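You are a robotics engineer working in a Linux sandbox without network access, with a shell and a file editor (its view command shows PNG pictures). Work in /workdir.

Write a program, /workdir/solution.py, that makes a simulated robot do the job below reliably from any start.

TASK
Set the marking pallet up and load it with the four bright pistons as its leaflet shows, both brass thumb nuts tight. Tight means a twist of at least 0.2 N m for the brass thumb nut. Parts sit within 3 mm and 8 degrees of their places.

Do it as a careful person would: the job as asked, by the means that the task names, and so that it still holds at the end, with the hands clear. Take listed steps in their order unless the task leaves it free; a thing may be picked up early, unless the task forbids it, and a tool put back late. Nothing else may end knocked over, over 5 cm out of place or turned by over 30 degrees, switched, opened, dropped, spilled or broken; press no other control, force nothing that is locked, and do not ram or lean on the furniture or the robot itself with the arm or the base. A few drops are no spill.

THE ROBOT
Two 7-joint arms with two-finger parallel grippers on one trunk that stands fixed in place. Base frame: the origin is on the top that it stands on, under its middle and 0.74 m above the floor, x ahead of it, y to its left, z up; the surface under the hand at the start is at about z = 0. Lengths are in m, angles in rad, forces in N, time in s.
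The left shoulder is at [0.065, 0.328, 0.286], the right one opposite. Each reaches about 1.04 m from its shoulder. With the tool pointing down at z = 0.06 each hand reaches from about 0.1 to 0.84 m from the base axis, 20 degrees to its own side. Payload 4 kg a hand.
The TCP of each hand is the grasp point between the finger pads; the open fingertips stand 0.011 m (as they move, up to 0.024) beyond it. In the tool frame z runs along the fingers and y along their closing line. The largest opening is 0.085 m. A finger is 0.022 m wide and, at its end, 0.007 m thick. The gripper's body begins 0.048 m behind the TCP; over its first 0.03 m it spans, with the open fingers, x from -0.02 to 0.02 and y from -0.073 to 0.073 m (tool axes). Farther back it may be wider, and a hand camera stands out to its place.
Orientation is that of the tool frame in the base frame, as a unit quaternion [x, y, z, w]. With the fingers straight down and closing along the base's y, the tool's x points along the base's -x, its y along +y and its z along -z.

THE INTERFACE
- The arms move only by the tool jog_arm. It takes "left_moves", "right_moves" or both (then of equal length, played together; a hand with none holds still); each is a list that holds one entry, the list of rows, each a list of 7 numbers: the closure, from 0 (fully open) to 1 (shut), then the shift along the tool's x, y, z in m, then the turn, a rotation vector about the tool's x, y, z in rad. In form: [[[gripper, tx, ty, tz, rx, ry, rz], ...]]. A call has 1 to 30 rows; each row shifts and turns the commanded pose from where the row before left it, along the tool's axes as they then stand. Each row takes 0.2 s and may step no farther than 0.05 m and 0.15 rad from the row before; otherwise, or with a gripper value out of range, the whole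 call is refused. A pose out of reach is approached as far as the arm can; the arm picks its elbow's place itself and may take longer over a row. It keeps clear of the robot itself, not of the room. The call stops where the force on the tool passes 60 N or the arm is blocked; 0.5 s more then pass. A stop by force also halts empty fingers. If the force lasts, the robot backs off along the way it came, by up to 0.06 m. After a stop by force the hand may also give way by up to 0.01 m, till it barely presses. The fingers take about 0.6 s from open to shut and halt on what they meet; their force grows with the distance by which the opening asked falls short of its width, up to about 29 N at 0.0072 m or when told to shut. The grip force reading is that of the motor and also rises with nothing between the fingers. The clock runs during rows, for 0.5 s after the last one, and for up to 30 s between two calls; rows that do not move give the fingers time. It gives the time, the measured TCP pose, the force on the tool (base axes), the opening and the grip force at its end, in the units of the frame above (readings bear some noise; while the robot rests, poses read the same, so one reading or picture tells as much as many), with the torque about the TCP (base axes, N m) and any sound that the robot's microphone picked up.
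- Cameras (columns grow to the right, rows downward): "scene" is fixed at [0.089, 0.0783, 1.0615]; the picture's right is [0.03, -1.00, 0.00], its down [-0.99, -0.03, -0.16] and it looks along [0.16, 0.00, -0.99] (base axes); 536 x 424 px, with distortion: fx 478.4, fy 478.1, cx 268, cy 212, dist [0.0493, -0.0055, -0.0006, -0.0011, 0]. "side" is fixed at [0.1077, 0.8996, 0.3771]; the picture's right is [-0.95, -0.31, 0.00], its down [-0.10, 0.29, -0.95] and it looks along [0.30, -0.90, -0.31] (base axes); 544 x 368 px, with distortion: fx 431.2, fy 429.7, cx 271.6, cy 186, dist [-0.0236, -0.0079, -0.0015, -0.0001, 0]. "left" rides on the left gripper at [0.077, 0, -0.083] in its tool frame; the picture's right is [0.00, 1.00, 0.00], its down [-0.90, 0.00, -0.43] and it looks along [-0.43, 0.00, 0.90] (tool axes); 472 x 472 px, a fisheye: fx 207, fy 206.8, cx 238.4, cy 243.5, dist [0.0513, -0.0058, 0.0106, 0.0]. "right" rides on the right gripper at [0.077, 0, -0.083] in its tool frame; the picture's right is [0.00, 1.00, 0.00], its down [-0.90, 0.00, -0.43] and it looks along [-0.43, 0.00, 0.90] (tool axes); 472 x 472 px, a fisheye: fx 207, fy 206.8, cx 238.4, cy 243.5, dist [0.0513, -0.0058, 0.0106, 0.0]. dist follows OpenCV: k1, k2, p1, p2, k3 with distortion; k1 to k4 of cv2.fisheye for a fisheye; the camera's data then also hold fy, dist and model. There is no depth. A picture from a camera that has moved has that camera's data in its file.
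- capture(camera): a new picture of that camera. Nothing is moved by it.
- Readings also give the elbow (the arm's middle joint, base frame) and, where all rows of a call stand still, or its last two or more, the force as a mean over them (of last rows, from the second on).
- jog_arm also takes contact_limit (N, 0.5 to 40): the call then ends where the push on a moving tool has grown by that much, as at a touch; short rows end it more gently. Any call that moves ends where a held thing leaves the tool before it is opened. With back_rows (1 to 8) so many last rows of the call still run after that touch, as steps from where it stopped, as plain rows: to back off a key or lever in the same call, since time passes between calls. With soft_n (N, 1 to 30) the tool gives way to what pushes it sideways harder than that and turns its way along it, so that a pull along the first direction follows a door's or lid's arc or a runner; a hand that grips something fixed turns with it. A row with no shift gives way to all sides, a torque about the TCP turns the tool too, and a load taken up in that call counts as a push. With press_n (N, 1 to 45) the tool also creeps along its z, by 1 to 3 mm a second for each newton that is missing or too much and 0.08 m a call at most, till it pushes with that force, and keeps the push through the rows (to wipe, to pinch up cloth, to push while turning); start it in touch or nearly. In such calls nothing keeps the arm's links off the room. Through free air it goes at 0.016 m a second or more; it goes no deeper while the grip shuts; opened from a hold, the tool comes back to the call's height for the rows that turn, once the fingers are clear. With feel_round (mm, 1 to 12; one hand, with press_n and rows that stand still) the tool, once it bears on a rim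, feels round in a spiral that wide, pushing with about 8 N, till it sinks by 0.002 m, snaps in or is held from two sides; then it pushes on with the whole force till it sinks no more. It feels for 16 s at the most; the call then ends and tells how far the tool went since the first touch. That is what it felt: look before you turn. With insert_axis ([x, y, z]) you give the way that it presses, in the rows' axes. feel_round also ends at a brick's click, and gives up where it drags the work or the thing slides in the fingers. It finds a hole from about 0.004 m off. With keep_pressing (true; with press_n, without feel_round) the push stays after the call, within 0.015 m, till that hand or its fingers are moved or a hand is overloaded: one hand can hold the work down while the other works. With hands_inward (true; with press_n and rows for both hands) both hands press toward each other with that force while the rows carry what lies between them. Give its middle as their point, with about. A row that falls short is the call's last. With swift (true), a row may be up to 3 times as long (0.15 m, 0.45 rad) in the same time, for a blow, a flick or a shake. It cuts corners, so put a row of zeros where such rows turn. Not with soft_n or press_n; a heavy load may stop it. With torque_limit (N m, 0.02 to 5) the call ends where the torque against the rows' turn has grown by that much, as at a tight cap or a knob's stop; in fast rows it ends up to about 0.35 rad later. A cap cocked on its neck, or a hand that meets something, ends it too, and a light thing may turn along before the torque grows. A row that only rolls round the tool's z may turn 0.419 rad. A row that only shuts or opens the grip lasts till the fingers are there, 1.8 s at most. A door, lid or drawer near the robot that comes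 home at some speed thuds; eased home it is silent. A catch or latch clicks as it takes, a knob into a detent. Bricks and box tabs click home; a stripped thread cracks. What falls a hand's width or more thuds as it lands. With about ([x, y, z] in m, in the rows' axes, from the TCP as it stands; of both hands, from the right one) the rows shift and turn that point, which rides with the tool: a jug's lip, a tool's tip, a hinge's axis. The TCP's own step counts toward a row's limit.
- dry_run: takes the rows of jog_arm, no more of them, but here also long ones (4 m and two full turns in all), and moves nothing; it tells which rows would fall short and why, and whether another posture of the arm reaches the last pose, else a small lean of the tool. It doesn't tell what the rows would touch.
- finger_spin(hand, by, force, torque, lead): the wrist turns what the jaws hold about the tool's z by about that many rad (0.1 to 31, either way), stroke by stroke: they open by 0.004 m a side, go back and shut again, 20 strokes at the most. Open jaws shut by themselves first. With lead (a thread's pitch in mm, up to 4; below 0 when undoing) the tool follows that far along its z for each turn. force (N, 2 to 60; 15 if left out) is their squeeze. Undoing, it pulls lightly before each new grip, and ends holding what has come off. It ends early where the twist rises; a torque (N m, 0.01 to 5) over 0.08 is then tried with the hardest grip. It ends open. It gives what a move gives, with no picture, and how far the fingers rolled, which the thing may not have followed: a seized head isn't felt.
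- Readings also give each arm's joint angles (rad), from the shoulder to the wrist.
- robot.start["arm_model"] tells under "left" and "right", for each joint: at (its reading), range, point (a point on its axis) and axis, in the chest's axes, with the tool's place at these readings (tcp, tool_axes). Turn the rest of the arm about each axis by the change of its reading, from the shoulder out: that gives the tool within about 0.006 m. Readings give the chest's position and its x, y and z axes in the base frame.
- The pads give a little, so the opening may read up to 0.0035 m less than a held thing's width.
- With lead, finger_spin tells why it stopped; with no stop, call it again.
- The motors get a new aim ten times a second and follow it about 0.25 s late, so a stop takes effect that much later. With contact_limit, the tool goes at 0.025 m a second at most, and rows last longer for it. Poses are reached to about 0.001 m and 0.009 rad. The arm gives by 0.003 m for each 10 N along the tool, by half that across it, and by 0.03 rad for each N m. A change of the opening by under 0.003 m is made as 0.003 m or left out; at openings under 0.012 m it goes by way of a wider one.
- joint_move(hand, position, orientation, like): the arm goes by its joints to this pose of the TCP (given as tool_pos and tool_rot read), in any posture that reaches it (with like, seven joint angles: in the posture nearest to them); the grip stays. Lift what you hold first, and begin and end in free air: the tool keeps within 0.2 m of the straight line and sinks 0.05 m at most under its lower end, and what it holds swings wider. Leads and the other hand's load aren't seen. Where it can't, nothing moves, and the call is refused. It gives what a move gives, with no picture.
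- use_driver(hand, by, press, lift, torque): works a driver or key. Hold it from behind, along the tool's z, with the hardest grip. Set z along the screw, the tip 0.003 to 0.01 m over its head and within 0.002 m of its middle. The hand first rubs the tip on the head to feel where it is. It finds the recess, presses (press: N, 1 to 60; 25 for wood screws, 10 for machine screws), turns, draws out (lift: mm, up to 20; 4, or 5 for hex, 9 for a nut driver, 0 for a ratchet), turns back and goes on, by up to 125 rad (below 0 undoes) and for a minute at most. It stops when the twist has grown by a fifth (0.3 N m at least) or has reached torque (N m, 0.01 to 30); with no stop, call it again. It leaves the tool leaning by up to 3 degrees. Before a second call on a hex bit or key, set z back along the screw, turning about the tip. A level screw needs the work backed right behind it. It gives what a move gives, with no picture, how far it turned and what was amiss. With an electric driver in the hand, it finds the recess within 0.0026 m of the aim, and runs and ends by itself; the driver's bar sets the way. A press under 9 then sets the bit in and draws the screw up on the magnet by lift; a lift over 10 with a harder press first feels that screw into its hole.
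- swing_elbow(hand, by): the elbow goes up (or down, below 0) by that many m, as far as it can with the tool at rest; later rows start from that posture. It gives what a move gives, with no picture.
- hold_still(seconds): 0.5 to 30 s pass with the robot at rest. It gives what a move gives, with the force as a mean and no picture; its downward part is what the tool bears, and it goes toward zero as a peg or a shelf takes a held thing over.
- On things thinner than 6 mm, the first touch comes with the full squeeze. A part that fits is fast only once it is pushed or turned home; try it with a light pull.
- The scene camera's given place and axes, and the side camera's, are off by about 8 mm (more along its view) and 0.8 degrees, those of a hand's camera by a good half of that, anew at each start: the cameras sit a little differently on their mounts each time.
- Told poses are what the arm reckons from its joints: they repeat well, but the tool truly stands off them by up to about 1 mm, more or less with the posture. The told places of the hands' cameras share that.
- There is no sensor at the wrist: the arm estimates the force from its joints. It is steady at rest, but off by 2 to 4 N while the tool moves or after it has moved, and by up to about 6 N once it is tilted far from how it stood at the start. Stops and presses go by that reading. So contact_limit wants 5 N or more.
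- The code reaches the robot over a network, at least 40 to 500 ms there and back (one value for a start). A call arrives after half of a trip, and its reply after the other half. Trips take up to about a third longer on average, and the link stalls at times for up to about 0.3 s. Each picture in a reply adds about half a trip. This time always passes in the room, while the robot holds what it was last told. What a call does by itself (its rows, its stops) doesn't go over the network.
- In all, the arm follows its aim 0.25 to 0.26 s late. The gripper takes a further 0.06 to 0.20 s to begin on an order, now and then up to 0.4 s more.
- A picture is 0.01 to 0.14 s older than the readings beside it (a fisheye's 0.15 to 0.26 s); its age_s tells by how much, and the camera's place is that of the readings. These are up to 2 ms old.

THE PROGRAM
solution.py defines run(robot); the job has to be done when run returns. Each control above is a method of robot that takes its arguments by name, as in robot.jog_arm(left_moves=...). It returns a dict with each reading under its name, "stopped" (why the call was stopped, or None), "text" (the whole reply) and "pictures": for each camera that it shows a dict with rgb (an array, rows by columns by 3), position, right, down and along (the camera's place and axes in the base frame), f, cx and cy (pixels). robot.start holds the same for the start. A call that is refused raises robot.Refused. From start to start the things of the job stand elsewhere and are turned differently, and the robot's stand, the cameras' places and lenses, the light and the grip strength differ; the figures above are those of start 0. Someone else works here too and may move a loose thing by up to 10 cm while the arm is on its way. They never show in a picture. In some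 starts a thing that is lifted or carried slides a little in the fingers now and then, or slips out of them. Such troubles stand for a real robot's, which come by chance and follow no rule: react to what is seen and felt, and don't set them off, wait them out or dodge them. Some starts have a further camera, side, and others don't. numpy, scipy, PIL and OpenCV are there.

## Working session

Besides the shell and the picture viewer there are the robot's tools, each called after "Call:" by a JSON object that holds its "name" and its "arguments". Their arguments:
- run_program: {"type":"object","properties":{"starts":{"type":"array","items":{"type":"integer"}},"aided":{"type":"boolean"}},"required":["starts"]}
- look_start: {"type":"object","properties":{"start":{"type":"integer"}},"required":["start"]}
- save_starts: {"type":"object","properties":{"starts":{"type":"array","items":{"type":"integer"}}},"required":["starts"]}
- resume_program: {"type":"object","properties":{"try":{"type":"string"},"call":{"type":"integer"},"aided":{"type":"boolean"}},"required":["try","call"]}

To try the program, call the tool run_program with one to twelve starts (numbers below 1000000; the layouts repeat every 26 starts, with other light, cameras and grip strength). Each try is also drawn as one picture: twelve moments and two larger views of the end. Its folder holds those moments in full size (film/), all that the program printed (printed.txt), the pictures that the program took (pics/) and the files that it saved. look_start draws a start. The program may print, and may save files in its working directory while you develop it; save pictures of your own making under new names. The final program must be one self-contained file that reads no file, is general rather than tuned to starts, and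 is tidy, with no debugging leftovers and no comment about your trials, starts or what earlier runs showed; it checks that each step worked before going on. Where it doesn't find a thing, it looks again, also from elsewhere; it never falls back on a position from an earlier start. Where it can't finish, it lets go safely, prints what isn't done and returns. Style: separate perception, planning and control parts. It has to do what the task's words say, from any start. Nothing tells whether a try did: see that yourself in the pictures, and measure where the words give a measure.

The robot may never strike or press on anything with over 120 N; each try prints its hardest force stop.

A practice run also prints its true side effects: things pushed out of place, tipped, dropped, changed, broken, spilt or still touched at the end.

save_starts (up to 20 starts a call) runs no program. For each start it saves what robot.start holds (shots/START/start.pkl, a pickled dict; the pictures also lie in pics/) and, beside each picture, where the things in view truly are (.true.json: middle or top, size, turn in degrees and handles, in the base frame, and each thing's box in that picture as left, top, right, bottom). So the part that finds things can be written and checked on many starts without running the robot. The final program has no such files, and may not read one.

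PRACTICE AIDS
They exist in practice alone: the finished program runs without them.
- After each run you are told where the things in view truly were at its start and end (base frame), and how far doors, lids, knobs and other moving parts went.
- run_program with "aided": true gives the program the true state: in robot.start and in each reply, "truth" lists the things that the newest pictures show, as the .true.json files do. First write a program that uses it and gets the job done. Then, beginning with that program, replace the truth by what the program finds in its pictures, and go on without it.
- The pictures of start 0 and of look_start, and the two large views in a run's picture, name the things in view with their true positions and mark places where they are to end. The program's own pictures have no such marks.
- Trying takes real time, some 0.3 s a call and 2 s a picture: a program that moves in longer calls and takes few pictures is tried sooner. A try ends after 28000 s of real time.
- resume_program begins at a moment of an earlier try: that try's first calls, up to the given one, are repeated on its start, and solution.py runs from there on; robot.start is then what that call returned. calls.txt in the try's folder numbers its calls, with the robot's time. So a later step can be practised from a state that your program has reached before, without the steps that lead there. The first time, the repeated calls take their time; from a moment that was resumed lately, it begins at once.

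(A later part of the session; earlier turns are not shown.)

```bash
cd /workdir && wc -l src/*.py dev/*.py && cat src/00_head.py src/10_geometry.py src/15_solid.py src/20_chain.py src/25_hand.py
```

```text
   15 src/00_head.py
  101 src/10_geometry.py
  132 src/15_solid.py
   95 src/20_chain.py
   47 src/25_hand.py
  130 src/30_parts.py
  128 src/40_camera.py
  129 src/45_fit.py
   14 src/47_calibrate.py
  117 src/50_layout.py
  120 src/55_detect.py
  154 src/58_scene.py
   58 dev/arm0.py
   48 dev/base.py
   18 dev/e1.py
   33 dev/e2.py
   36 dev/e3.py
   31 dev/e4.py
    5 dev/e5.py
   76 dev/lib.py
   36 dev/mot.py
   19 dev/view.py
 1542 total
"""Sets the marking pallet up and loads it as its leaflet shows.

The leaflet's order: spigots, index pins, pistons, key, spacer sleeves, mask plate, thumb nuts.
The file has four layers: models of the robot and the parts, perception, planning and control.
"""

import itertools
import math
from dataclasses import dataclass, field

import cv2
import numpy as np
from scipy import ndimage
from scipy.optimize import least_squares
from scipy.spatial.transform import Rotation
# ======================================================================================
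# Geometry
# ======================================================================================

MM = 0.001
X, Y, Z = np.eye(3)
TOOL_DOWN = np.diag([-1.0, 1.0, -1.0])


def unit(v):
    v = np.asarray(v, float)
    return v / np.maximum(np.linalg.norm(v, axis=-1, keepdims=True), 1e-12)


def norm(v):
    return np.linalg.norm(v, axis=-1)


def wrap(angle, period=2 * np.pi):
    return (angle + period / 2) % period - period / 2


def turn(axis, angle):
    """Rotation matrices about one unit axis by any array of angles."""
    k = np.array([[0, -axis[2], axis[1]], [axis[2], 0, -axis[0]], [-axis[1], axis[0], 0.0]])
    angle = np.asarray(angle, float)[..., None, None]
    return np.eye(3) + np.sin(angle) * k + (1 - np.cos(angle)) * (k @ k)


def rotation(rotvec):
    return Rotation.from_rotvec(rotvec).as_matrix()


def rotvec(matrix):
    return Rotation.from_matrix(matrix).as_rotvec()


def pose(position=(0, 0, 0), matrix=None):
    """Homogeneous transforms; arrays of positions or matrices give arrays of them."""
    position = np.asarray(position, float)
    matrix = np.eye(3) if matrix is None else np.asarray(matrix, float)
    out = np.zeros(np.broadcast_shapes(position.shape[:-1], matrix.shape[:-2]) + (4, 4))
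    out[..., :3, :3], out[..., :3, 3], out[..., 3, 3] = matrix, position, 1
    return out


def flat_pose(x, y, z, yaw=0.0):
    return pose((x, y, z), turn(Z, yaw))


def inverse(frame):
    back = np.swapaxes(frame[..., :3, :3], -1, -2)
    return pose(-np.einsum("...ij,...j->...i", back, frame[..., :3, 3]), back)


def apply(frame, points):
    """Points (n, 3) carried by one transform or by each of an array of them."""
    points = np.asarray(points, float)
    if frame.ndim == 2:
        return points @ frame[:3, :3].T + frame[:3, 3]
    return points @ np.swapaxes(frame[..., :3, :3], -1, -2) + frame[..., None, :3, 3]


def shifted(frame, offset):
    out = frame.copy()
    out[..., :3, 3] += offset
    return out


def turned(frame, matrix, about):
    """A pose after a rotation, given in base axes, about a point."""
    about = np.asarray(about, float)
    return pose(about - matrix @ about, matrix) @ frame


def between(a, b, share):
    """Poses on the straight way from a to b."""
    share = np.asarray(share, float)[..., None]
    spin = rotation(share * rotvec(a[:3, :3].T @ b[:3, :3]))
    return pose(a[:3, 3] + share * (b[:3, 3] - a[:3, 3]), a[:3, :3] @ spin)


def gap(a, b):
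    """Distance and angle between two poses."""
    return norm(a[:3, 3] - b[:3, 3]), norm(rotvec(a[:3, :3].T @ b[:3, :3]))


def yaw_of(frame):
    return math.atan2(frame[1, 0] - frame[0, 1], frame[0, 0] + frame[1, 1])


def tilt_of(frame):
    return np.arccos(np.clip(frame[..., 2, 2], -1, 1))


def swing(a, b):
    """The shortest rotation that takes direction a to direction b."""
    axis = np.cross(a, b)
    if norm(axis) < 1e-9:
        axis = np.cross(a, X if abs(a[0]) < 0.9 else Y) * 1e-9
    return turn(unit(axis), math.atan2(norm(axis), float(np.dot(a, b))))
@dataclass
class Solid:
    """A body made of blocks and rods, each with its own axes; a rod lies along its own z."""

    centre: np.ndarray = field(default_factory=lambda: np.zeros((0, 3)))
    axes: np.ndarray = field(default_factory=lambda: np.zeros((0, 3, 3)))
    half: np.ndarray = field(default_factory=lambda: np.zeros((0, 3)))
    round: np.ndarray = field(default_factory=lambda: np.zeros(0, bool))

    def __len__(self):
        return len(self.half)

    def __add__(self, other):
        return Solid(*(np.concatenate(p) for p in zip(vars(self).values(), vars(other).values())))

    def __getitem__(self, which):
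        return Solid(*(values[which] for values in vars(self).values()))

    def moved(self, frame):
        return Solid(apply(frame, self.centre), frame[:3, :3] @ self.axes, self.half, self.round)

    def grown(self, margin):
        return Solid(self.centre, self.axes, self.half + margin, self.round)

    def near(self, point, radius):
        return self[self.distances(np.asarray(point, float)) < radius]

    def _local(self, points):
        """The three coordinates of the points in each piece's own axes."""
        return [points @ self.axes[:, :, i].T - np.sum(self.centre * self.axes[:, :, i], axis=1)
                for i in range(3)]

    def distances(self, points):
        """Signed distance of each point from each piece."""
        x, y, z = (np.abs(c) for c in self._local(points))
        x = np.where(self.round, np.sqrt(x * x + y * y), x) - self.half[:, 0]
        y = np.where(self.round, -1.0, y - self.half[:, 1])
        z = z - self.half[:, 2]
        outside = np.sqrt(np.maximum(x, 0) ** 2 + np.maximum(y, 0) ** 2 + np.maximum(z, 0) ** 2)
        return outside + np.minimum(np.maximum(np.maximum(x, y), z), 0)

    def distance(self, points):
        return self.distances(points).min(axis=-1, initial=1.0)

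    def entry(self, eye, points):
        """Where the ray from the eye through each point first enters: 1 is at the point."""
        start = self._local(np.asarray(eye, float))
        way = [np.where(np.abs(c - s) < 1e-12, 1e-12, c - s)
               for c, s in zip(self._local(points), start)]
        first, last = 0.0, np.inf
        for s, w, half in zip(start, way, self.half.T):
            a, b = (-half - s) / w, (half - s) / w
            first, last = np.maximum(first, np.minimum(a, b)), np.minimum(last, np.maximum(a, b))
        square = way[0] ** 2 + way[1] ** 2
        middle = -(start[0] * way[0] + start[1] * way[1]) / square
        spread = middle ** 2 - (start[0] ** 2 + start[1] ** 2 - self.half[:, 0] ** 2) / square
        root = np.where(self.round, np.where(spread < 0, -1, np.sqrt(np.abs(spread))), np.inf)
        first, last = np.maximum(first, middle - root), np.minimum(last, middle + root)
        return np.where(first < last, first, np.inf).min(axis=-1, initial=np.inf)

    def hull(self):
        """Points round both ends of each piece."""
        angle = np.arange(16) * np.pi / 8
        ring = np.stack([np.cos(angle), np.sin(angle)], axis=-1)
        ring = np.where(self.round[:, None, None], ring, ring / np.abs(ring).max(axis=1)[:, None])
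        ends = [np.concatenate([ring, np.full((len(self), 16, 1), end)], axis=-1) for end in (-1, 1)]
        local = np.concatenate(ends, axis=1) * self.half[:, None]
        return local @ np.swapaxes(self.axes, 1, 2) + self.centre[:, None]

    def creases(self, spacing):
        """Points along all sharp edges, and the edges' directions there."""
        points, tangents = [np.zeros((0, 3))], [np.zeros((0, 3))]
        for centre, axes, half, is_round in zip(*vars(self).values()):
            if is_round:
                edges = [circle(half[0], end * half[2] * Z, Z, spacing) for end in (-1, 1)]
            else:
                edges = [line(np.roll([-1, a, b], i) * half, np.roll([1, a, b], i) * half, spacing)
                         for i in range(3) for a in (-1, 1) for b in (-1, 1)]
            points += [p @ axes.T + centre for p, _ in edges]
            tangents += [t @ axes.T for _, t in edges]
        return np.concatenate(points), np.concatenate(tangents)

    def flanks(self, eye, spacing):
        """Points and directions along the lines where the eye's rays graze the rods."""
        edges = [(np.zeros((0, 3)), np.zeros((0, 3)))]
        for centre, axes, half, _ in zip(*vars(self[self.round]).values()):
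            x, y, _ = (eye - centre) @ axes
            if math.hypot(x, y) > 1.05 * half[0]:
                for side in (-1, 1):
                    angle = math.atan2(y, x) + side * math.acos(half[0] / math.hypot(x, y))
                    foot = centre + half[0] * axes @ [math.cos(angle), math.sin(angle), 0]
                    edges.append(line(foot - half[2] * axes[:, 2], foot + half[2] * axes[:, 2], spacing))
        return tuple(np.concatenate(values) for values in zip(*edges))


def circle(radius, centre, normal, spacing):
    angle = np.linspace(0, 2 * np.pi, max(12, int(2 * np.pi * radius / spacing)), endpoint=False)
    outward = turn(Z, angle)[:, :, 0] @ swing(Z, normal).T
    return centre + radius * outward, np.cross(normal, outward)


def line(a, b, spacing):
    count = max(1, int(norm(b - a) / spacing))
    share = (np.arange(count)[:, None] + 0.5) / count
    return a + share * (b - a), np.tile(unit(b - a), (count, 1))


def piece(centre, half, is_round=False, axes=None):
    axes = np.eye(3) if axes is None else axes
    return Solid(np.array([centre], float), axes[None], np.array([half], float), np.array([is_round]))


def block(x, y, z):
    """A block from its extents along the three axes, in mm."""
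    low, high = np.array([x, y, z], float).T * MM
    return piece((low + high) / 2, (high - low) / 2)


def rod(diameter, z, x=0.0, y=0.0):
    """An upright rod from its diameter and its extent in height, in mm."""
    return piece(np.array([x, y, sum(z) / 2]) * MM,
                 np.array([diameter, diameter, z[1] - z[0]]) * MM / 2, True)


def bar(a, b, radius):
    """A rod from one point to another, in m."""
    a, b = np.asarray(a, float), np.asarray(b, float)
    return piece((a + b) / 2, (radius, radius, norm(b - a) / 2), True, swing(Z, unit(b - a)))


def joined(solids):
    return sum(solids, Solid())
# ======================================================================================
# Model of the robot
# ======================================================================================


class Chain:
    """Kinematics of one seven-joint arm, for whole arrays of postures at once."""

    def __init__(self, model, chest):
        points = np.array(model["point"] + [model["tcp"]], float)
        axes = unit(model["axis"])
        tool = np.array(model["tool_axes"], float).T
        for i in range(6, -1, -1):
            back = turn(axes[i], -model["at"][i])
            points[i + 1:] = (points[i + 1:] - points[i]) @ back.T + points[i]
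            axes[i + 1:] = axes[i + 1:] @ back.T
            tool = back @ tool
        points += chest
        self.points, self.axes = points[:7], np.round(axes)
        self.home = pose(points[7], np.round(tool))
        self.low, self.high = np.array(model["range"], float).T
        self.sense = self.axes.sum(axis=1)
        self.shoulder = np.array([*points[0, :2], points[1, 2]])
        self.upper, self.fore, self.hand = np.diff(points[[1, 3, 5, 7], 2])

    def links(self, q):
        frame, out = np.eye(4), []
        for i in range(7):
            spin = turn(self.axes[i], q[..., i])
            frame = frame @ pose(self.points[i] - spin @ self.points[i], spin)
            out.append(frame)
        return out

    def tool(self, q):
        return self.links(q)[-1] @ self.home

    def joints(self, q):
        """Shoulder, elbow and wrist centres and the tool's pose."""
        links = self.links(q)
        places = [apply(links[i], [[*self.shoulder[:2], self.points[i, 2]]])[..., 0, :]
                  for i in (1, 3, 5)]
        return (*places, links[-1] @ self.home)

    def refine(self, q, goal, rounds=5):
        """The least change of posture that brings the tool to its goal, and what is left over."""
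        for i in range(rounds + 1):
            links = self.links(q)
            tool = links[-1] @ self.home
            spin = 0.5 * np.cross(tool[..., :3, :3], goal[..., :3, :3], axis=-2).sum(axis=-1)
            miss = np.concatenate([goal[..., :3, 3] - tool[..., :3, 3], 0.3 * spin], axis=-1)
            if i == rounds:
                return q, norm(miss)
            columns = []
            for link, axis, point in zip(links, self.axes, self.points):
                axis = link[..., :3, :3] @ axis
                lever = tool[..., :3, 3] - link[..., :3, :3] @ point - link[..., :3, 3]
                columns.append(np.concatenate([np.cross(axis, lever), 0.3 * axis], axis=-1))
            jacobian = np.stack(columns, axis=-1)
            back = np.swapaxes(jacobian, -1, -2)
            step = back @ np.linalg.solve(jacobian @ back + 2e-5 * np.eye(6), miss[..., None])
            q = q + np.clip(step[..., 0], -0.3, 0.3)

    def solve(self, goal, swivel):
        """Postures with the elbow swivelled out of the upright plane, and whether they exist."""
        reach = goal[..., :3, 3] - self.hand * goal[..., :3, 2] - self.shoulder
        span, along = norm(reach), unit(reach)
        aside = unit(np.cross(Z, along))
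        up = np.cross(along, aside)
        cosine = (self.upper ** 2 + span ** 2 - self.fore ** 2) / (2 * self.upper * span)
        lift = np.arccos(np.clip(cosine, -1, 0.9999))[..., None]
        swivel = np.asarray(swivel, float)[..., None]
        upper = along * np.cos(lift) + np.sin(lift) * (up * np.cos(swivel) + aside * np.sin(swivel))
        fore = unit(reach - self.upper * upper)
        lean = np.where(np.sum(upper * along * [1, 1, 0], axis=-1) < 0, -1.0, 1.0)
        a1, a2 = self._polar(upper, lean)
        frame = turn(Z, a1) @ turn(Y, a2)
        a3, a4 = self._polar(np.einsum("...ji,...j->...i", frame, fore), 1.0)
        frame = frame @ turn(Z, a3) @ turn(Y, a4)
        rest = np.swapaxes(frame, -1, -2) @ goal[..., :3, :3] @ self.home[:3, :3].T
        a5, a6 = self._polar(rest[..., 2], np.where(rest[..., 0, 2] < 0, -1.0, 1.0))
        rest = np.swapaxes(turn(Z, a5) @ turn(Y, a6), -1, -2) @ rest
        a7 = np.arctan2(rest[..., 1, 0], rest[..., 0, 0])
        q = np.stack([a1, a2, a3, a4, a5, a6, a7], axis=-1) * self.sense
        q, miss = self.refine(q, goal, 2)
        q = wrap(q)
        return q, (miss < 1.5 * MM) & (cosine < 1)

    @staticmethod
    def _polar(direction, sign):
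        x, y, z = np.moveaxis(direction, -1, 0)
        return np.arctan2(sign * y, sign * x), sign * np.arccos(np.clip(z, -1, 1))

    def slack(self, q):
        """How far each joint is from its nearer limit."""
        return np.minimum(q - self.low, self.high - q)
FULL_OPENING = 0.0853
PAD_WIDTH, PAD_LENGTH = 0.022, 0.0375
HAND_CAMERA = np.array([0.077, 0.0, -0.083])


def fingertip(opening):
    """How far the fingertips stand beyond the TCP; they move on an arc as they shut."""
    return math.sqrt(0.0575 ** 2 - (0.037 - (FULL_OPENING - opening) / 2) ** 2) - 0.033


def hand_solid(opening):
    """The fingers, their links and the palm, in the tool's axes."""
    inner, tip = opening / 2 / MM, fingertip(opening) / MM
    shut = 0.8 * (1 - opening / FULL_OPENING)
    crank = (30.6 + 31.7 * math.cos(shut - 0.12), -83.5 + 31.7 * math.sin(shut - 0.12))
    heel, knuckle = (inner + 7.5, tip - 44.5), (inner + 25.5, tip - 51)
    links = [((13.2, -77.5), heel, 19.5), (heel, knuckle, 14), ((inner + 9, tip - 32), knuckle, 8),
             (knuckle, crank, 14), ((30.6, -83.5), crank, 14)]
    finger = (block((-11, 11), (inner, inner + 7), (tip - 37.5, tip))
              + block((-8.5, 8.5), (inner + 7, inner + 14), (tip - 45, tip - 5)))
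    for a, b, half_width in links:
        a, b = np.array([0, *a]) * MM, np.array([0, *b]) * MM
        finger += piece((a + b) / 2, (half_width * MM, 6 * MM, norm(b - a) / 2 + 5 * MM),
                        axes=turn(X, math.atan2(a[1] - b[1], b[2] - a[2])))
    palm = (block((-20, 20), (-24, 24), (-80, -57)) + block((-30, 30), (-40, 40), (-100, -72))
            + rod(78, (-150, -84)))
    return finger + finger.moved(flat_pose(0, 0, 0, np.pi)) + palm


def camera_mounts():
    """The hand's camera on its bracket and the wrist's own sensor head, in the tool's axes."""
    return (block((64, 96), (-15, 15), (-102, -72)) + block((30, 80), (-8, 8), (-125, -100))
            + block((30, 85), (-50, 50), (-175, -140)))


def stand_solid(chains):
    """What never moves of the robot: the camera boom and the columns of the arms."""
    boom = (rod(104, (0, 60)) + block((-140, 62), (-32, 32), (55, 115))
            + bar((-0.11, 0, 0.1), (-0.3, 0, 0.72), 0.035) + bar((-0.3, 0, 0.72), (0.0, 0, 0.92), 0.05))
    return boom + joined(bar(c.shoulder * [1, 1, 0], c.shoulder + 0.05 * Z, 0.049) for c in chains)


def arm_solid(chain, q):
    """The links of one arm, from the shoulder to the back of the hand."""
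    shoulder, elbow, wrist, tool = chain.joints(q)
    links = [(shoulder, elbow, 0.058), (elbow, wrist, 0.052), (wrist, apply(tool, -0.19 * Z), 0.046)]
    return joined(bar(a - unit(b - a) * r, b + unit(b - a) * r, r) for a, b, r in links)
```

```bash
cd /workdir && cat src/30_parts.py src/40_camera.py
```

```text
# ======================================================================================
# Models of the parts (sizes in mm; a part's origin is the middle of the face it seats on)
# ======================================================================================


class Mark:
    """A circle on a face; the named colour layer is higher inside it (sign 1) or outside (-1)."""

    def __init__(self, diameter, centre, layer="shade", sign=1, normal=Z, spacing=2.0):
        self.layer, self.sign, self.normal = layer, sign, np.asarray(normal, float)
        self.points, self.tangents = circle(
            diameter * MM / 2, np.array(centre) * MM, self.normal, spacing * MM)


class Model:
    """A thing as the cameras see it: (colour, solid) pairs, the most striking first, and marks."""

    def __init__(self, paints, marks=(), spacing=1.5):
        self.paints, self.marks, self.spacing = paints, list(marks), spacing * MM
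        self.colour, self.blob = paints[0]
        self.solid = joined(solid for _, solid in paints)
        self.creases = self.solid.creases(self.spacing)
        self.hull = self.solid.hull().reshape(-1, 3)
        self.middle = self.blob.centre[0]
        self.radius = norm(self.hull - self.middle).max()
        self.blob_radius = norm(self.blob.hull() - self.middle).max()


@dataclass(eq=False)
class Kind:
    """A kind of part: how it looks and lies, where it is gripped and where it belongs."""

    name: str
    model: Model
    symmetry: int    # how many turns about its z look alike; 0 for any
    width: float     # between the fingers, which close along its y unless it is round there
    face: tuple      # where the fingers hold it: half length (0 if round), lowest and highest z
    goals: list      # its places, in the pallet's axes
    entry: float     # how far above its place it meets what takes it
    leans: tuple = ()
    falls: tuple = (90, 180)
    push: float = 8.0

    @property
    def is_round(self):
        return self.face[0] == 0

    def mismatch(self, a, b):
        """Distance and angle between two poses of this kind, but for its symmetry."""
        distance = norm(apply(a, self.model.middle) - apply(b, self.model.middle))
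        if self.symmetry == 0:
            return distance, tilt_of(inverse(a) @ b)
        twins = turn(Z, np.arange(self.symmetry) * 2 * np.pi / self.symmetry)
        return distance, norm(rotvec(a[:3, :3].T @ b[:3, :3] @ twins)).min()


PALLET_TOP, KIT_TOP = 0.018, 0.020
SEATS = {"blue": [(-40, -40), (40, 40)], "red": [(40, -40), (-40, 40)]}
PIN_HOLES = [(x, y) for y in (-82, 82) for x in (-40, 40)]
STUDS = [(-88, 0), (88, 0)]
SOCKET = (86, -84)
STUD_HEIGHT, TAB_HEIGHT, CROWN_HEIGHT, SLEEVE_HEIGHT, MASK_HEIGHT = 72, 5.5, 52, 53, 3
THREAD_PITCH, NUT_TORQUE = 1.25, 0.32


def places(points, height):
    """Upright poses on the pallet, each with its -y toward the pallet's nearer long side."""
    return [flat_pose(x * MM, y * MM, height * MM, np.pi if y > 0 else 0.0) for x, y in points]


def pallet_model():
    marks = [Mark(6.4, (x, y, 0)) for x, y in PIN_HOLES]
    for colour, hole in (("blue", 14.4), ("red", 11.4)):
        for x, y in SEATS[colour]:
            marks += [Mark(37.6, (x, y, 0.4), colour, spacing=3), Mark(hole, (x, y, 0), spacing=3),
                      Mark(24.1, (x, y, 0.4), colour, -1, spacing=3)]
    x, y = SOCKET
    return Model([("grey", block((-106, 106), (-100, 100), (-18, 0))),
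                  ("shade", block((x - 15.3, x + 15.3), (y - 6.3, y + 6.3), (0, 12))),
                  (None, joined(rod(8, (0, STUD_HEIGHT - 1), x, y) for x, y in STUDS))], marks, 4)


def spigot(colour, disc, height, step, blade, stub):
    body = (rod(disc, (0, height)) + rod(step, (height, height + 4))
            + block((-blade / 2, blade / 2), (-6.1, 6.1), (height + 4, height + 17.8))
            + block((-8.7, 8.7), (-51.3, -15), (0, TAB_HEIGHT)))
    model = Model([(colour, body), (None, rod(stub, (-10, 0)))], [Mark(6.4, (0, -42, TAB_HEIGHT), None)])
    return Kind(colour + " spigot", model, 1, 0.0124, (10, height + 6.5, height + 17),
                places(SEATS[colour], 0), 0.010, leans=(13, 24, 35), falls=(60, 100, 160, 180))


def piston(name, colour, diameter, height):
    scale = diameter / 52
    marks = [Mark(28 * scale, (0, 0, height), None)]
    marks += [Mark(14 * scale, (0, side * 24 * scale, 19.5 * scale), normal=side * Y) for side in (-1, 1)]
    model = Model([("grey", rod(diameter - 1.1, (height - 0.1, height))),
                   (None, rod(diameter, (0, height - 0.6)))], marks)
    return Kind(name + " piston", model, 2, diameter * MM, (0, height - 17, height - 1),
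                places(SEATS[colour], CROWN_HEIGHT - height), 0.018)


def mask_plate():
    holes = [(44, SEATS["blue"]), (36, SEATS["red"]), (9, STUDS)]
    marks = [Mark(size, (x, y, MASK_HEIGHT), "slate", -1, spacing=3) for size, spots in holes for x, y in spots]
    model = Model([("yellow", block((-20, 20), (-5.8, 5.8), (MASK_HEIGHT, 25))),
                   ("slate", block((-102, 102), (-72, 72), (0, MASK_HEIGHT)))], marks, 3)
    return Kind("mask plate", model, 2, 0.012, (18, 7, 24), places([(0, 0)], SLEEVE_HEIGHT),
                (STUD_HEIGHT - SLEEVE_HEIGHT) * MM, leans=(8, 18), falls=())


PALLET = pallet_model()
KIT = Model([("paper", block((-98, 98), (-145, 145), (-20, 0)))], spacing=8)
LEAFLET_SLOPE = pose(matrix=turn(Y, math.radians(32)))
LEAFLET = Model([("paper", block((0, 3), (-210, 210), (0, 312)).moved(LEAFLET_SLOPE))], spacing=10)

BLUE_SPIGOT = spigot("blue", 52.8, 6, 45, 29, 14)
RED_SPIGOT = spigot("red", 44.6, 13, 37.8, 24, 11)
PIN = Kind("index pin", Model([("yellow", rod(13.8, (0.3, 17.8))), (None, rod(6, (-14, 0.3)))], spacing=1.2),
           0, 0.014, (0, 6, 17.5), places(PIN_HOLES, TAB_HEIGHT), 0.014, falls=(70, 90, 180))
WIDE_PISTON = piston("wide", "blue", 52, 46)
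NARROW_PISTON = piston("narrow", "red", 44, 39)
KEY = Kind("key", Model([("green", block((-11.7, 11.7), (-3.2, 3.2), (0, 38.5)))]),
           2, 0.0064, (10, 22, 37), places([SOCKET], 0), 0.012)
SLEEVE = Kind("spacer sleeve", Model([("dark", rod(17.6, (0, SLEEVE_HEIGHT)))], [Mark(9.2, (0, 0, SLEEVE_HEIGHT))]),
              0, 0.0174, (0, 33, 52), places(STUDS, 0), STUD_HEIGHT * MM, falls=(90,))
MASK = mask_plate()
NUT = Kind("thumb nut", Model([("yellow", rod(26.6, (6, 16))), (None, rod(14, (0, 6)))], [Mark(8.2, (0, 0, 16))]),
           0, 0.0266, (0, 6.5, 15.5), places(STUDS, SLEEVE_HEIGHT + MASK_HEIGHT),
           (STUD_HEIGHT - SLEEVE_HEIGHT - MASK_HEIGHT) * MM, falls=(45, 90, 180))
STEPS = (BLUE_SPIGOT, RED_SPIGOT, PIN, WIDE_PISTON, NARROW_PISTON, KEY, SLEEVE, MASK, NUT)
# ======================================================================================
# Perception: cameras and colours
# ======================================================================================


LAYERS = ("red", "blue", "yellow", "green", "grey", "shade", "slate", "dark", "wood", "paper")
EDGE_NOISE = 0.5


def ramp(value, low, high):
    return np.clip((value - low) / (high - low), 0, 1)


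class View:
    """One picture with its camera's place and lens."""

    def __init__(self, picture, blockers):
        self.blockers, self.trust = blockers, 0.2
        self.rgb = np.asarray(picture["rgb"], np.float32)
        left, _, right = np.linalg.svd(
            np.array([picture["right"], picture["down"], picture["along"]], float).T)
        self.told = pose(picture["position"], left @ right)
        self.frame = self.told
        self.focal = np.array([picture["f"], picture.get("fy", picture["f"])], float)
        self.centre = np.array([picture["cx"], picture["cy"]], float)
        self.dist = np.zeros(5)
        self.dist[:len(picture.get("dist", []))] = picture.get("dist", [])
        self.fisheye = picture.get("model") == "fisheye"
        self.valid = np.ones(self.rgb.shape[:2], np.float32)
        if self.fisheye:
            rows, columns = np.indices(self.valid.shape)
            radius = np.hypot(columns - self.centre[0], rows - self.centre[1])
            self.valid[radius > min(self.valid.shape) / 2 + 3] = 0
        self.layers, self.open = {}, None

    @property
    def eye(self):
        return self.frame[:3, 3]

    def lens(self, local):
        """Pixels of points that are given in the camera's axes."""
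        x, y, z = np.moveaxis(local, -1, 0)
        k = self.dist
        if self.fisheye:
            radius = np.hypot(x, y) + 1e-12
            angle = np.arctan2(radius, z)
            t = angle * angle
            scale = angle * (1 + t * (k[0] + t * (k[1] + t * (k[2] + t * k[3])))) / radius
            a, b = x * scale, y * scale
        else:
            z = np.maximum(z, 1e-3)
            x, y = np.clip(x / z, -1.5, 1.5), np.clip(y / z, -1.5, 1.5)
            t = x * x + y * y
            scale = 1 + t * (k[0] + t * (k[1] + t * k[4]))
            a = x * scale + 2 * k[2] * x * y + k[3] * (t + 2 * x * x)
            b = y * scale + k[2] * (t + 2 * y * y) + 2 * k[3] * x * y
        return np.stack([a, b], axis=-1) * self.focal + self.centre

    def project(self, points):
        return self.lens((np.asarray(points, float) - self.eye) @ self.frame[:3, :3])

    def rays(self, pixels):
        seen = (np.asarray(pixels, float) - self.centre) / self.focal
        guess = seen.copy()
        for _ in range(12):
            if self.fisheye:
                angle = norm(guess)[..., None]
                local = np.concatenate([unit(guess) * np.sin(angle), np.cos(angle)], axis=-1)
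            else:
                local = unit(np.concatenate([guess, np.ones_like(guess[..., :1])], axis=-1))
            guess = guess + 0.7 * (seen - (self.lens(local) - self.centre) / self.focal)
        return local @ self.frame[:3, :3].T

    def on_level(self, pixels, height):
        """Where the rays of these pixels meet a level plane."""
        rays = self.rays(pixels)
        return self.eye + rays * ((height - self.eye[2]) / np.minimum(rays[..., 2:], -1e-3))

    def pixel_size(self, point):
        return norm(np.asarray(point) - self.eye) / self.focal[0]

    @staticmethod
    def sample(image, pixels, method=cv2.INTER_LINEAR):
        pixels = np.asarray(pixels, np.float32)
        flat = pixels.reshape(-1, 2)
        width = min(len(flat), 4096)
        if not width:
            return np.zeros(pixels.shape[:-1] + image.shape[2:], image.dtype)
        padded = np.resize(flat, (-(-len(flat) // width), width, 2))
        values = cv2.remap(image, padded, None, method, borderMode=cv2.BORDER_CONSTANT)
        values = values.reshape((-1,) + image.shape[2:])[:len(flat)]
        return values.reshape(pixels.shape[:-1] + image.shape[2:])

    def sees(self, points):
        return self.sample(self.valid, self.project(points)) > 0.99

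    def unblocked(self):
        """Which pixels show the room and not the robot."""
        if self.open is None:
            rows, columns = np.mgrid[1.5:self.valid.shape[0]:4, 1.5:self.valid.shape[1]:4]
            rays = self.rays(np.stack([columns, rows], axis=-1))
            hit = self.blockers.grown(3 * MM).entry(self.eye, self.eye + rays) < 2
            hit = cv2.resize(hit.astype(np.float32), self.valid.shape[::-1])
            self.open = self.valid * (cv2.dilate(hit, np.ones((5, 5))) < 0.1)
        return self.open

    def layer(self, name):
        """How much each pixel looks like a colour; shade and slate only count as differences."""
        if not self.layers:
            red, green, blue = np.moveaxis(np.log(cv2.GaussianBlur(self.rgb, (0, 0), 0.6) + 4), -1, 0)
            warm, gold, light = red - green, green - blue, np.maximum(np.maximum(red, green), blue)
            grey = ramp(np.abs(warm + gold), 0.34, 0.16) * ramp(np.abs(warm), 0.22, 0.1)
            wood = ramp(warm, 0.06, 0.11) * ramp(warm, 0.4, 0.3) * ramp(gold, 0.08, 0.14) * ramp(gold, 0.5, 0.4)
            lit = (wood > 0.9) & (self.valid > 0)
            light -= np.percentile(light[lit], 75) if lit.any() else light.mean()
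            self.layers = {
                "red": ramp(warm, 0.35, 0.75) * ramp(gold - warm, 0.1, -0.1),
                "blue": ramp(-warm - gold, 0.3, 0.7) * ramp(gold, -0.05, -0.2),
                "yellow": ramp(gold, 0.45, 0.85) * ramp(gold - warm, 0.1, 0.3) * ramp(warm, -0.2, -0.05),
                "green": ramp(np.minimum(-warm, gold), 0.12, 0.32),
                "grey": grey * ramp(light, -0.75, -0.45),
                "shade": -1.2 * light,
                "slate": 0.6 * grey - light,
                "dark": grey * ramp(light, -0.2, -0.5),
                "wood": wood * ramp(light, -0.75, -0.5),
                "paper": ramp(warm, 0.13, 0.08) * ramp(np.abs(gold), 0.3, 0.22) * ramp(light, -0.1, 0.15),
            }
        return self.layers[name].astype(np.float32, copy=False)
```

```bash
cd /workdir && cat src/45_fit.py src/47_calibrate.py src/50_layout.py
```

```text
CREASE, ANY_EDGE = -2, -1


@dataclass
class Edges:
    """Edges of a model as found in one picture."""

    points: np.ndarray
    slopes: np.ndarray
    offsets: np.ndarray
    found: np.ndarray
    weights: np.ndarray

    def jacobian(self, anchor):
        """Pixels that each edge moves per shift along and turn about the anchor's axes."""
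        lever = np.cross(self.points - anchor[:3, 3], self.slopes)
        return np.hstack([self.slopes @ anchor[:3, :3], lever @ anchor[:3, :3]])

    def hits(self):
        return self.found * np.exp(-0.5 * (self.offsets / 0.9) ** 2)

    def support(self):
        return np.sum(self.hits() * self.weights) / (self.weights.sum() + 1)


def visible_edges(view, model, frame, blockers):
    """The model's edge points in sight, their normals, and which colour layer falls across each."""
    eye = apply(inverse(frame), view.eye)
    points, tangents = (np.concatenate(p) for p in zip(model.creases, model.solid.flanks(eye, model.spacing)))
    normals = unit(np.cross(tangents, points - eye))
    probe = 1.5 * normals * (norm(points - eye) / view.focal[0])[:, None]
    layers = np.full(len(points), CREASE)
    for colour, solid in model.paints[::-1]:
        if colour:
            on_it = np.abs(solid.distance(points)) < 0.05 * MM
            behind, ahead = (np.isfinite(solid.entry(eye, points + s * probe)) for s in (-1, 1))
            outline = on_it & (behind != ahead)
            normals[outline & ahead] *= -1
            layers[outline] = LAYERS.index(colour)
    for mark in model.marks:
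        facing = unit(eye - mark.points) @ mark.normal > 0.3
        outward = np.cross(mark.tangents, mark.normal)[facing] * mark.sign
        across = unit(np.cross(mark.tangents, mark.points - eye))[facing]
        across *= np.sign(np.sum(across * outward, axis=1))[:, None]
        points, normals = np.vstack([points, mark.points[facing]]), np.vstack([normals, across])
        layers = np.append(layers, np.full(len(across), LAYERS.index(mark.layer) if mark.layer else ANY_EDGE))
    free = model.solid.grown(-0.02 * MM).entry(eye, points) > 1
    points, normals, layers = apply(frame, points[free]), normals[free] @ frame[:3, :3].T, layers[free]
    size = view.pixel_size(points)[:, None]
    free = view.sees(points)
    for side in (-1.5, 1.5):
        free &= blockers.entry(view.eye, points + side * size * normals) > 1
    return points[free], normals[free], layers[free]


def find_edges(view, model, frame, blockers, reach):
    """Searches across each of the model's edges, as far as reach pixels, for the real one."""
    points, normals, layers = visible_edges(view, model, frame, blockers)
    if not len(points):
        return Edges(points, normals, *np.zeros((3, 0)))
    pixels = view.project(points)
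    along = unit(view.project(points + 1e-5 * np.cross(normals, unit(points - view.eye))) - pixels)
    across = along[:, ::-1] * [1, -1]
    scale = np.sum((view.project(points + 1e-5 * normals) - pixels) * across, axis=1) / 1e-5
    across *= np.sign(scale)[:, None]
    steps = np.arange(-math.ceil(reach * 3) - 4, math.ceil(reach * 3) + 5) / 3
    track = pixels[:, None] + steps[:, None] * across[:, None]
    colour = sum(view.sample(view.rgb, track + s * along[:, None], cv2.INTER_CUBIC) for s in (-0.7, 0.7))
    contrast = norm(colour[:, 5:-1] - colour[:, 1:-5]) / 2
    gate = np.full(contrast.shape, 1.0)
    for index in set(layers[layers >= 0]):
        level = view.sample(view.layer(LAYERS[index]), track[layers == index])
        gate[layers == index] = np.clip((level[:, :-6] - level[:, 6:]) / 0.25, 0, 1)
    steps = steps[3:-3]
    left, peak, right = contrast[:, :-2], contrast[:, 1:-1], contrast[:, 2:]
    strength = np.where((peak >= left) & (peak > right), peak * gate[:, 1:-1], 0)
    best = np.argmax(np.sqrt(strength) * np.exp(-0.5 * (steps[1:-1] / reach) ** 2), axis=1)
    left, peak, right, strength = (v[np.arange(len(best)), best] for v in (left, peak, right, strength))
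    offsets = steps[best + 1] + np.clip((left - right) / (left - 2 * peak + right - 1e-6), -1, 1) / 6
    found = np.clip((strength - 5) / 12, 0, 1)
    return Edges(points, normals * np.abs(scale)[:, None], offsets, found, np.where(layers == CREASE, 0.35, 1))


def robust_step(jacobian, offsets, weights, spread, pull, scale):
    """The step that best explains the offsets, against a prior that pulls it back to -pull."""
    step = np.zeros(len(spread))
    for width in (2 * scale, scale, scale, scale):
        share = weights / (1 + ((offsets - jacobian @ step) / width) ** 2) ** 2 / EDGE_NOISE ** 2
        information = (jacobian.T * share) @ jacobian + np.diag(spread ** -2.0)
        step = np.linalg.solve(information, jacobian.T @ (share * offsets) - pull / spread ** 2)
    return step


def twist(step):
    return pose(step[:3], rotation(step[3:]))


@dataclass
class Fit:
    """A pose found from edges; for each picture, the share that agree and how many were in sight."""

    frame: np.ndarray
    supports: list
    counts: list

    @property
    def support(self):
        return np.dot(self.supports, self.counts) / (sum(self.counts) + 1e-9)


def fit_edges(model, frame, sights, spread, reaches=(3, 2, 1.5, 1.5), axes=None):
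    """Moves a model till its edges lie on those of some pictures, given with what blocks them.

    spread is the prior's standard deviation (mm and degrees) along and about the given axes.
    """
    spread = np.concatenate([np.array(spread[:3]) * MM, np.radians(spread[3:])]) + 1e-7
    anchor = pose(apply(frame, model.middle), np.eye(3) if axes is None else axes)
    total = np.zeros(6)
    for reach in reaches:
        edges = [find_edges(view, model, frame, blockers, reach) for view, blockers in sights]
        weights = np.concatenate([e.found * e.weights for e in edges])
        step = robust_step(np.vstack([e.jacobian(anchor) for e in edges]),
                           np.concatenate([e.offsets for e in edges]), weights, spread, total, reach / 2)
        frame = anchor @ twist(step) @ inverse(anchor) @ frame
        for e in edges:
            e.offsets -= e.jacobian(anchor) @ step
        anchor[:3, 3] = apply(frame, model.middle)
        total += step
    return Fit(frame, [e.support() for e in edges], [e.weights.sum() for e in edges])
def calibrate(sights, pallet):
    """Finds how a hand's camera truly sits on its mount, and the pallet's pose with it."""
    spread = np.array([0.03, 0.03, 0.02 * MM, 0.001, 0.001, 0.1] + [0.005] * 3 + [0.015] * 3)
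    mount, total = np.eye(4), np.zeros(12)
    for reach in (14, 10, 7, 4, 3, 2, 1.5, 1.5):
        edges = [find_edges(view, PALLET, pallet, blockers, reach) for view, blockers in sights]
        rows = [np.hstack([e.jacobian(pallet), -e.jacobian(view.frame)])
                for e, (view, _) in zip(edges, sights)]
        step = robust_step(np.vstack(rows), np.concatenate([e.offsets for e in edges]),
                           np.concatenate([e.found * e.weights for e in edges]), spread, total, reach / 2)
        pallet, mount, total = pallet @ twist(step[:6]), mount @ twist(step[6:]), total + step
        for view, _ in sights:
            view.frame = view.told @ mount
    return mount, Fit(pallet, [e.support() for e in edges], [e.weights.sum() for e in edges])
# ======================================================================================
# Perception: the bench, the pallet, the kit board and the leaflets
# ======================================================================================

CELL = 0.005
GRID_X, GRID_Y = np.arange(-0.25, 0.95, CELL), np.arange(-0.9, 1.3, CELL)


def plan_of(views, layer, height):
    """A colour layer as seen from above at one height, and how well each cell was seen."""
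    cells = np.stack(np.broadcast_arrays(GRID_X[:, None], GRID_Y, height), axis=-1)
    total, weight = np.zeros((2,) + cells.shape[:2], np.float32)
    for view in views:
        pixels = view.project(cells)
        drop = unit(view.eye - cells)[..., 2]
        share = view.sample(view.unblocked(), pixels) * ramp(drop, 0.1, 0.6) * view.trust
        share *= (2 * MM / np.maximum(view.pixel_size(cells), MM)) ** 2
        total += share * view.sample(view.layer(layer), pixels)
        weight += share
    return total / (weight + 1e-6), weight > 0.03


def stamp(probes, yaws):
    """How well a pattern of (plan, points, weight) probes matches at each cell, and at which yaw."""
    best = np.full((len(GRID_X), len(GRID_Y)), -np.inf, np.float32)
    best_yaw, rim = np.zeros_like(best), 64
    padded = [np.pad(plan * np.float32(weight / len(points)), rim) for plan, points, weight in probes]
    for yaw in yaws:
        score = np.zeros_like(best)
        for plan, (_, points, _) in zip(padded, probes):
            for i, j in np.round(points @ turn(Z, yaw)[:2, :2].T / CELL).astype(int) + rim:
                score += plan[i:i + score.shape[0], j:j + score.shape[1]]
        best_yaw[score > best] = yaw
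        best = np.maximum(best, score)
    return best, best_yaw


def peak_of(score, yaws, height):
    i, j = np.unravel_index(np.argmax(score), score.shape)
    return score[i, j], flat_pose(GRID_X[i], GRID_Y[j], height, float(yaws[i, j]))


def signed_plan(views, layer, height):
    """1 where the colour is, -1 where it is not, and 0 where nothing was seen."""
    plan, seen = plan_of(views, layer, height)
    return (2 * plan - 1) * seen


def rectangle(half_x, half_y, spacing):
    corners = np.array([(half_x, half_y), (-half_x, half_y), (-half_x, -half_y), (half_x, -half_y)])
    return np.vstack([line(a, b, spacing)[0] for a, b in zip(corners, np.roll(corners, 1, axis=0))])


def find_pallet(view):
    """Looks for the pallet's coloured rings and its outline in one picture."""
    probes = [(signed_plan([view], "grey", PALLET_TOP), rectangle(0.095, 0.09, 0.06), 0.25),
              (signed_plan([view], "grey", PALLET_TOP), rectangle(0.118, 0.112, 0.06), -0.15)]
    for colour, seats in SEATS.items():
        rings = [circle(0.0155, np.array([x, y, 0]) * MM, Z, 1)[0][::2, :2] for x, y in seats]
        probes.append((plan_of([view], colour, PALLET_TOP)[0], np.vstack(rings), 0.5))
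    _, frame = peak_of(*stamp(probes, np.radians(np.arange(0, 180, 4))), PALLET_TOP)
    return fit_pallet([(view, view.blockers)], frame)


def fit_pallet(sights, frame):
    """Fits the pallet both ways round; only its socket tells them apart."""
    twins = [frame, frame @ flat_pose(0, 0, 0, np.pi)]
    fits = [fit_edges(PALLET, twin, sights, (10, 10, 8, 1, 1, 5), (6, 4, 3, 2, 1.5)) for twin in twins]
    socket = Model(PALLET.paints[1:2])
    return max(fits, key=lambda fit: fit.support + 0.3 * fit_edges(
        socket, fit.frame, sights, (1, 1, 0, 0, 0, 0), (2,)).support)


def find_kit(views, pallet):
    plan = signed_plan(views, "paper", KIT_TOP)
    cells = np.stack(np.broadcast_arrays(GRID_X[:, None], GRID_Y, 0.01), axis=-1)
    plan[PALLET.blob.moved(pallet).distance(cells) < 0.005] = -1
    probes = [(plan, rectangle(0.088, 0.135, 0.04), 0.4), (plan, rectangle(0.04, 0.08, 0.06), 0.2),
              (plan, rectangle(0.108, 0.155, 0.04), -0.4)]
    score, frame = peak_of(*stamp(probes, np.radians(np.arange(0, 180, 3))), KIT_TOP)
    sights = [(view, view.blockers) for view in views if view.trust == 1]
    if score < 0.45:
        return None
    return fit_edges(KIT, frame, sights, (8, 8, 0, 0, 0, 3), (5, 3, 2)).frame if sights else frame


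def find_leaflets(views):
    """The leaflets stand at the bench's far side, leaning back, and face the robot."""
    probes = []
    for up in (0.012, 0.08, 0.15, 0.22, 0.29):
        x, _, z = apply(LEAFLET_SLOPE, up * Z)
        plan = signed_plan(views, "paper", z)
        probes += [(plan, np.array([(x, -0.2), (x, 0.2)]), 0.05), (plan, np.array([(x, -0.222), (x, 0.222)]), -0.05)]
    across = np.linspace(-0.2, 0.2, 9)
    for up, weight in ((0.008, 0.2), (-0.012, -0.2), (0.304, 0.05), (0.325, -0.05)):
        x, _, z = apply(LEAFLET_SLOPE, up * Z)
        probes.append((signed_plan(views, "paper", z), np.stack(np.broadcast_arrays(x, across), -1), weight))
    score, yaws = stamp(probes, np.radians(np.arange(-24, 25, 2)))
    score[GRID_X < 0.35] = 0
    sights, leaflets = [(view, view.blockers) for view in views if view.trust == 1], []
    while len(leaflets) < 2:
        match, frame = peak_of(score, yaws, 0.0)
        if match < 0.42:
            break
        if sights:
            frame = fit_edges(LEAFLET, frame, sights, (8, 8, 0, 0, 0, 2), (5, 3, 2)).frame
        leaflets.append(frame)
        score[:, np.abs(GRID_Y - frame[1, 3]) < 0.42] = 0
    return leaflets


def find_bench_end(views, beyond):
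    """The y of the bench's left end: the longest line past a given y where the wood gives out."""
    wood, seen = plan_of(views, "wood", 0.0)
    step = (wood[:, :-4] - wood[:, 4:]) * (seen[:, :-4] & seen[:, 4:])
    score = ndimage.uniform_filter1d(step.sum(axis=0), 3) * (GRID_Y[2:-2] > beyond)
    return GRID_Y[2:-2][np.argmax(score)] if score.max() * CELL > 0.1 else None
```

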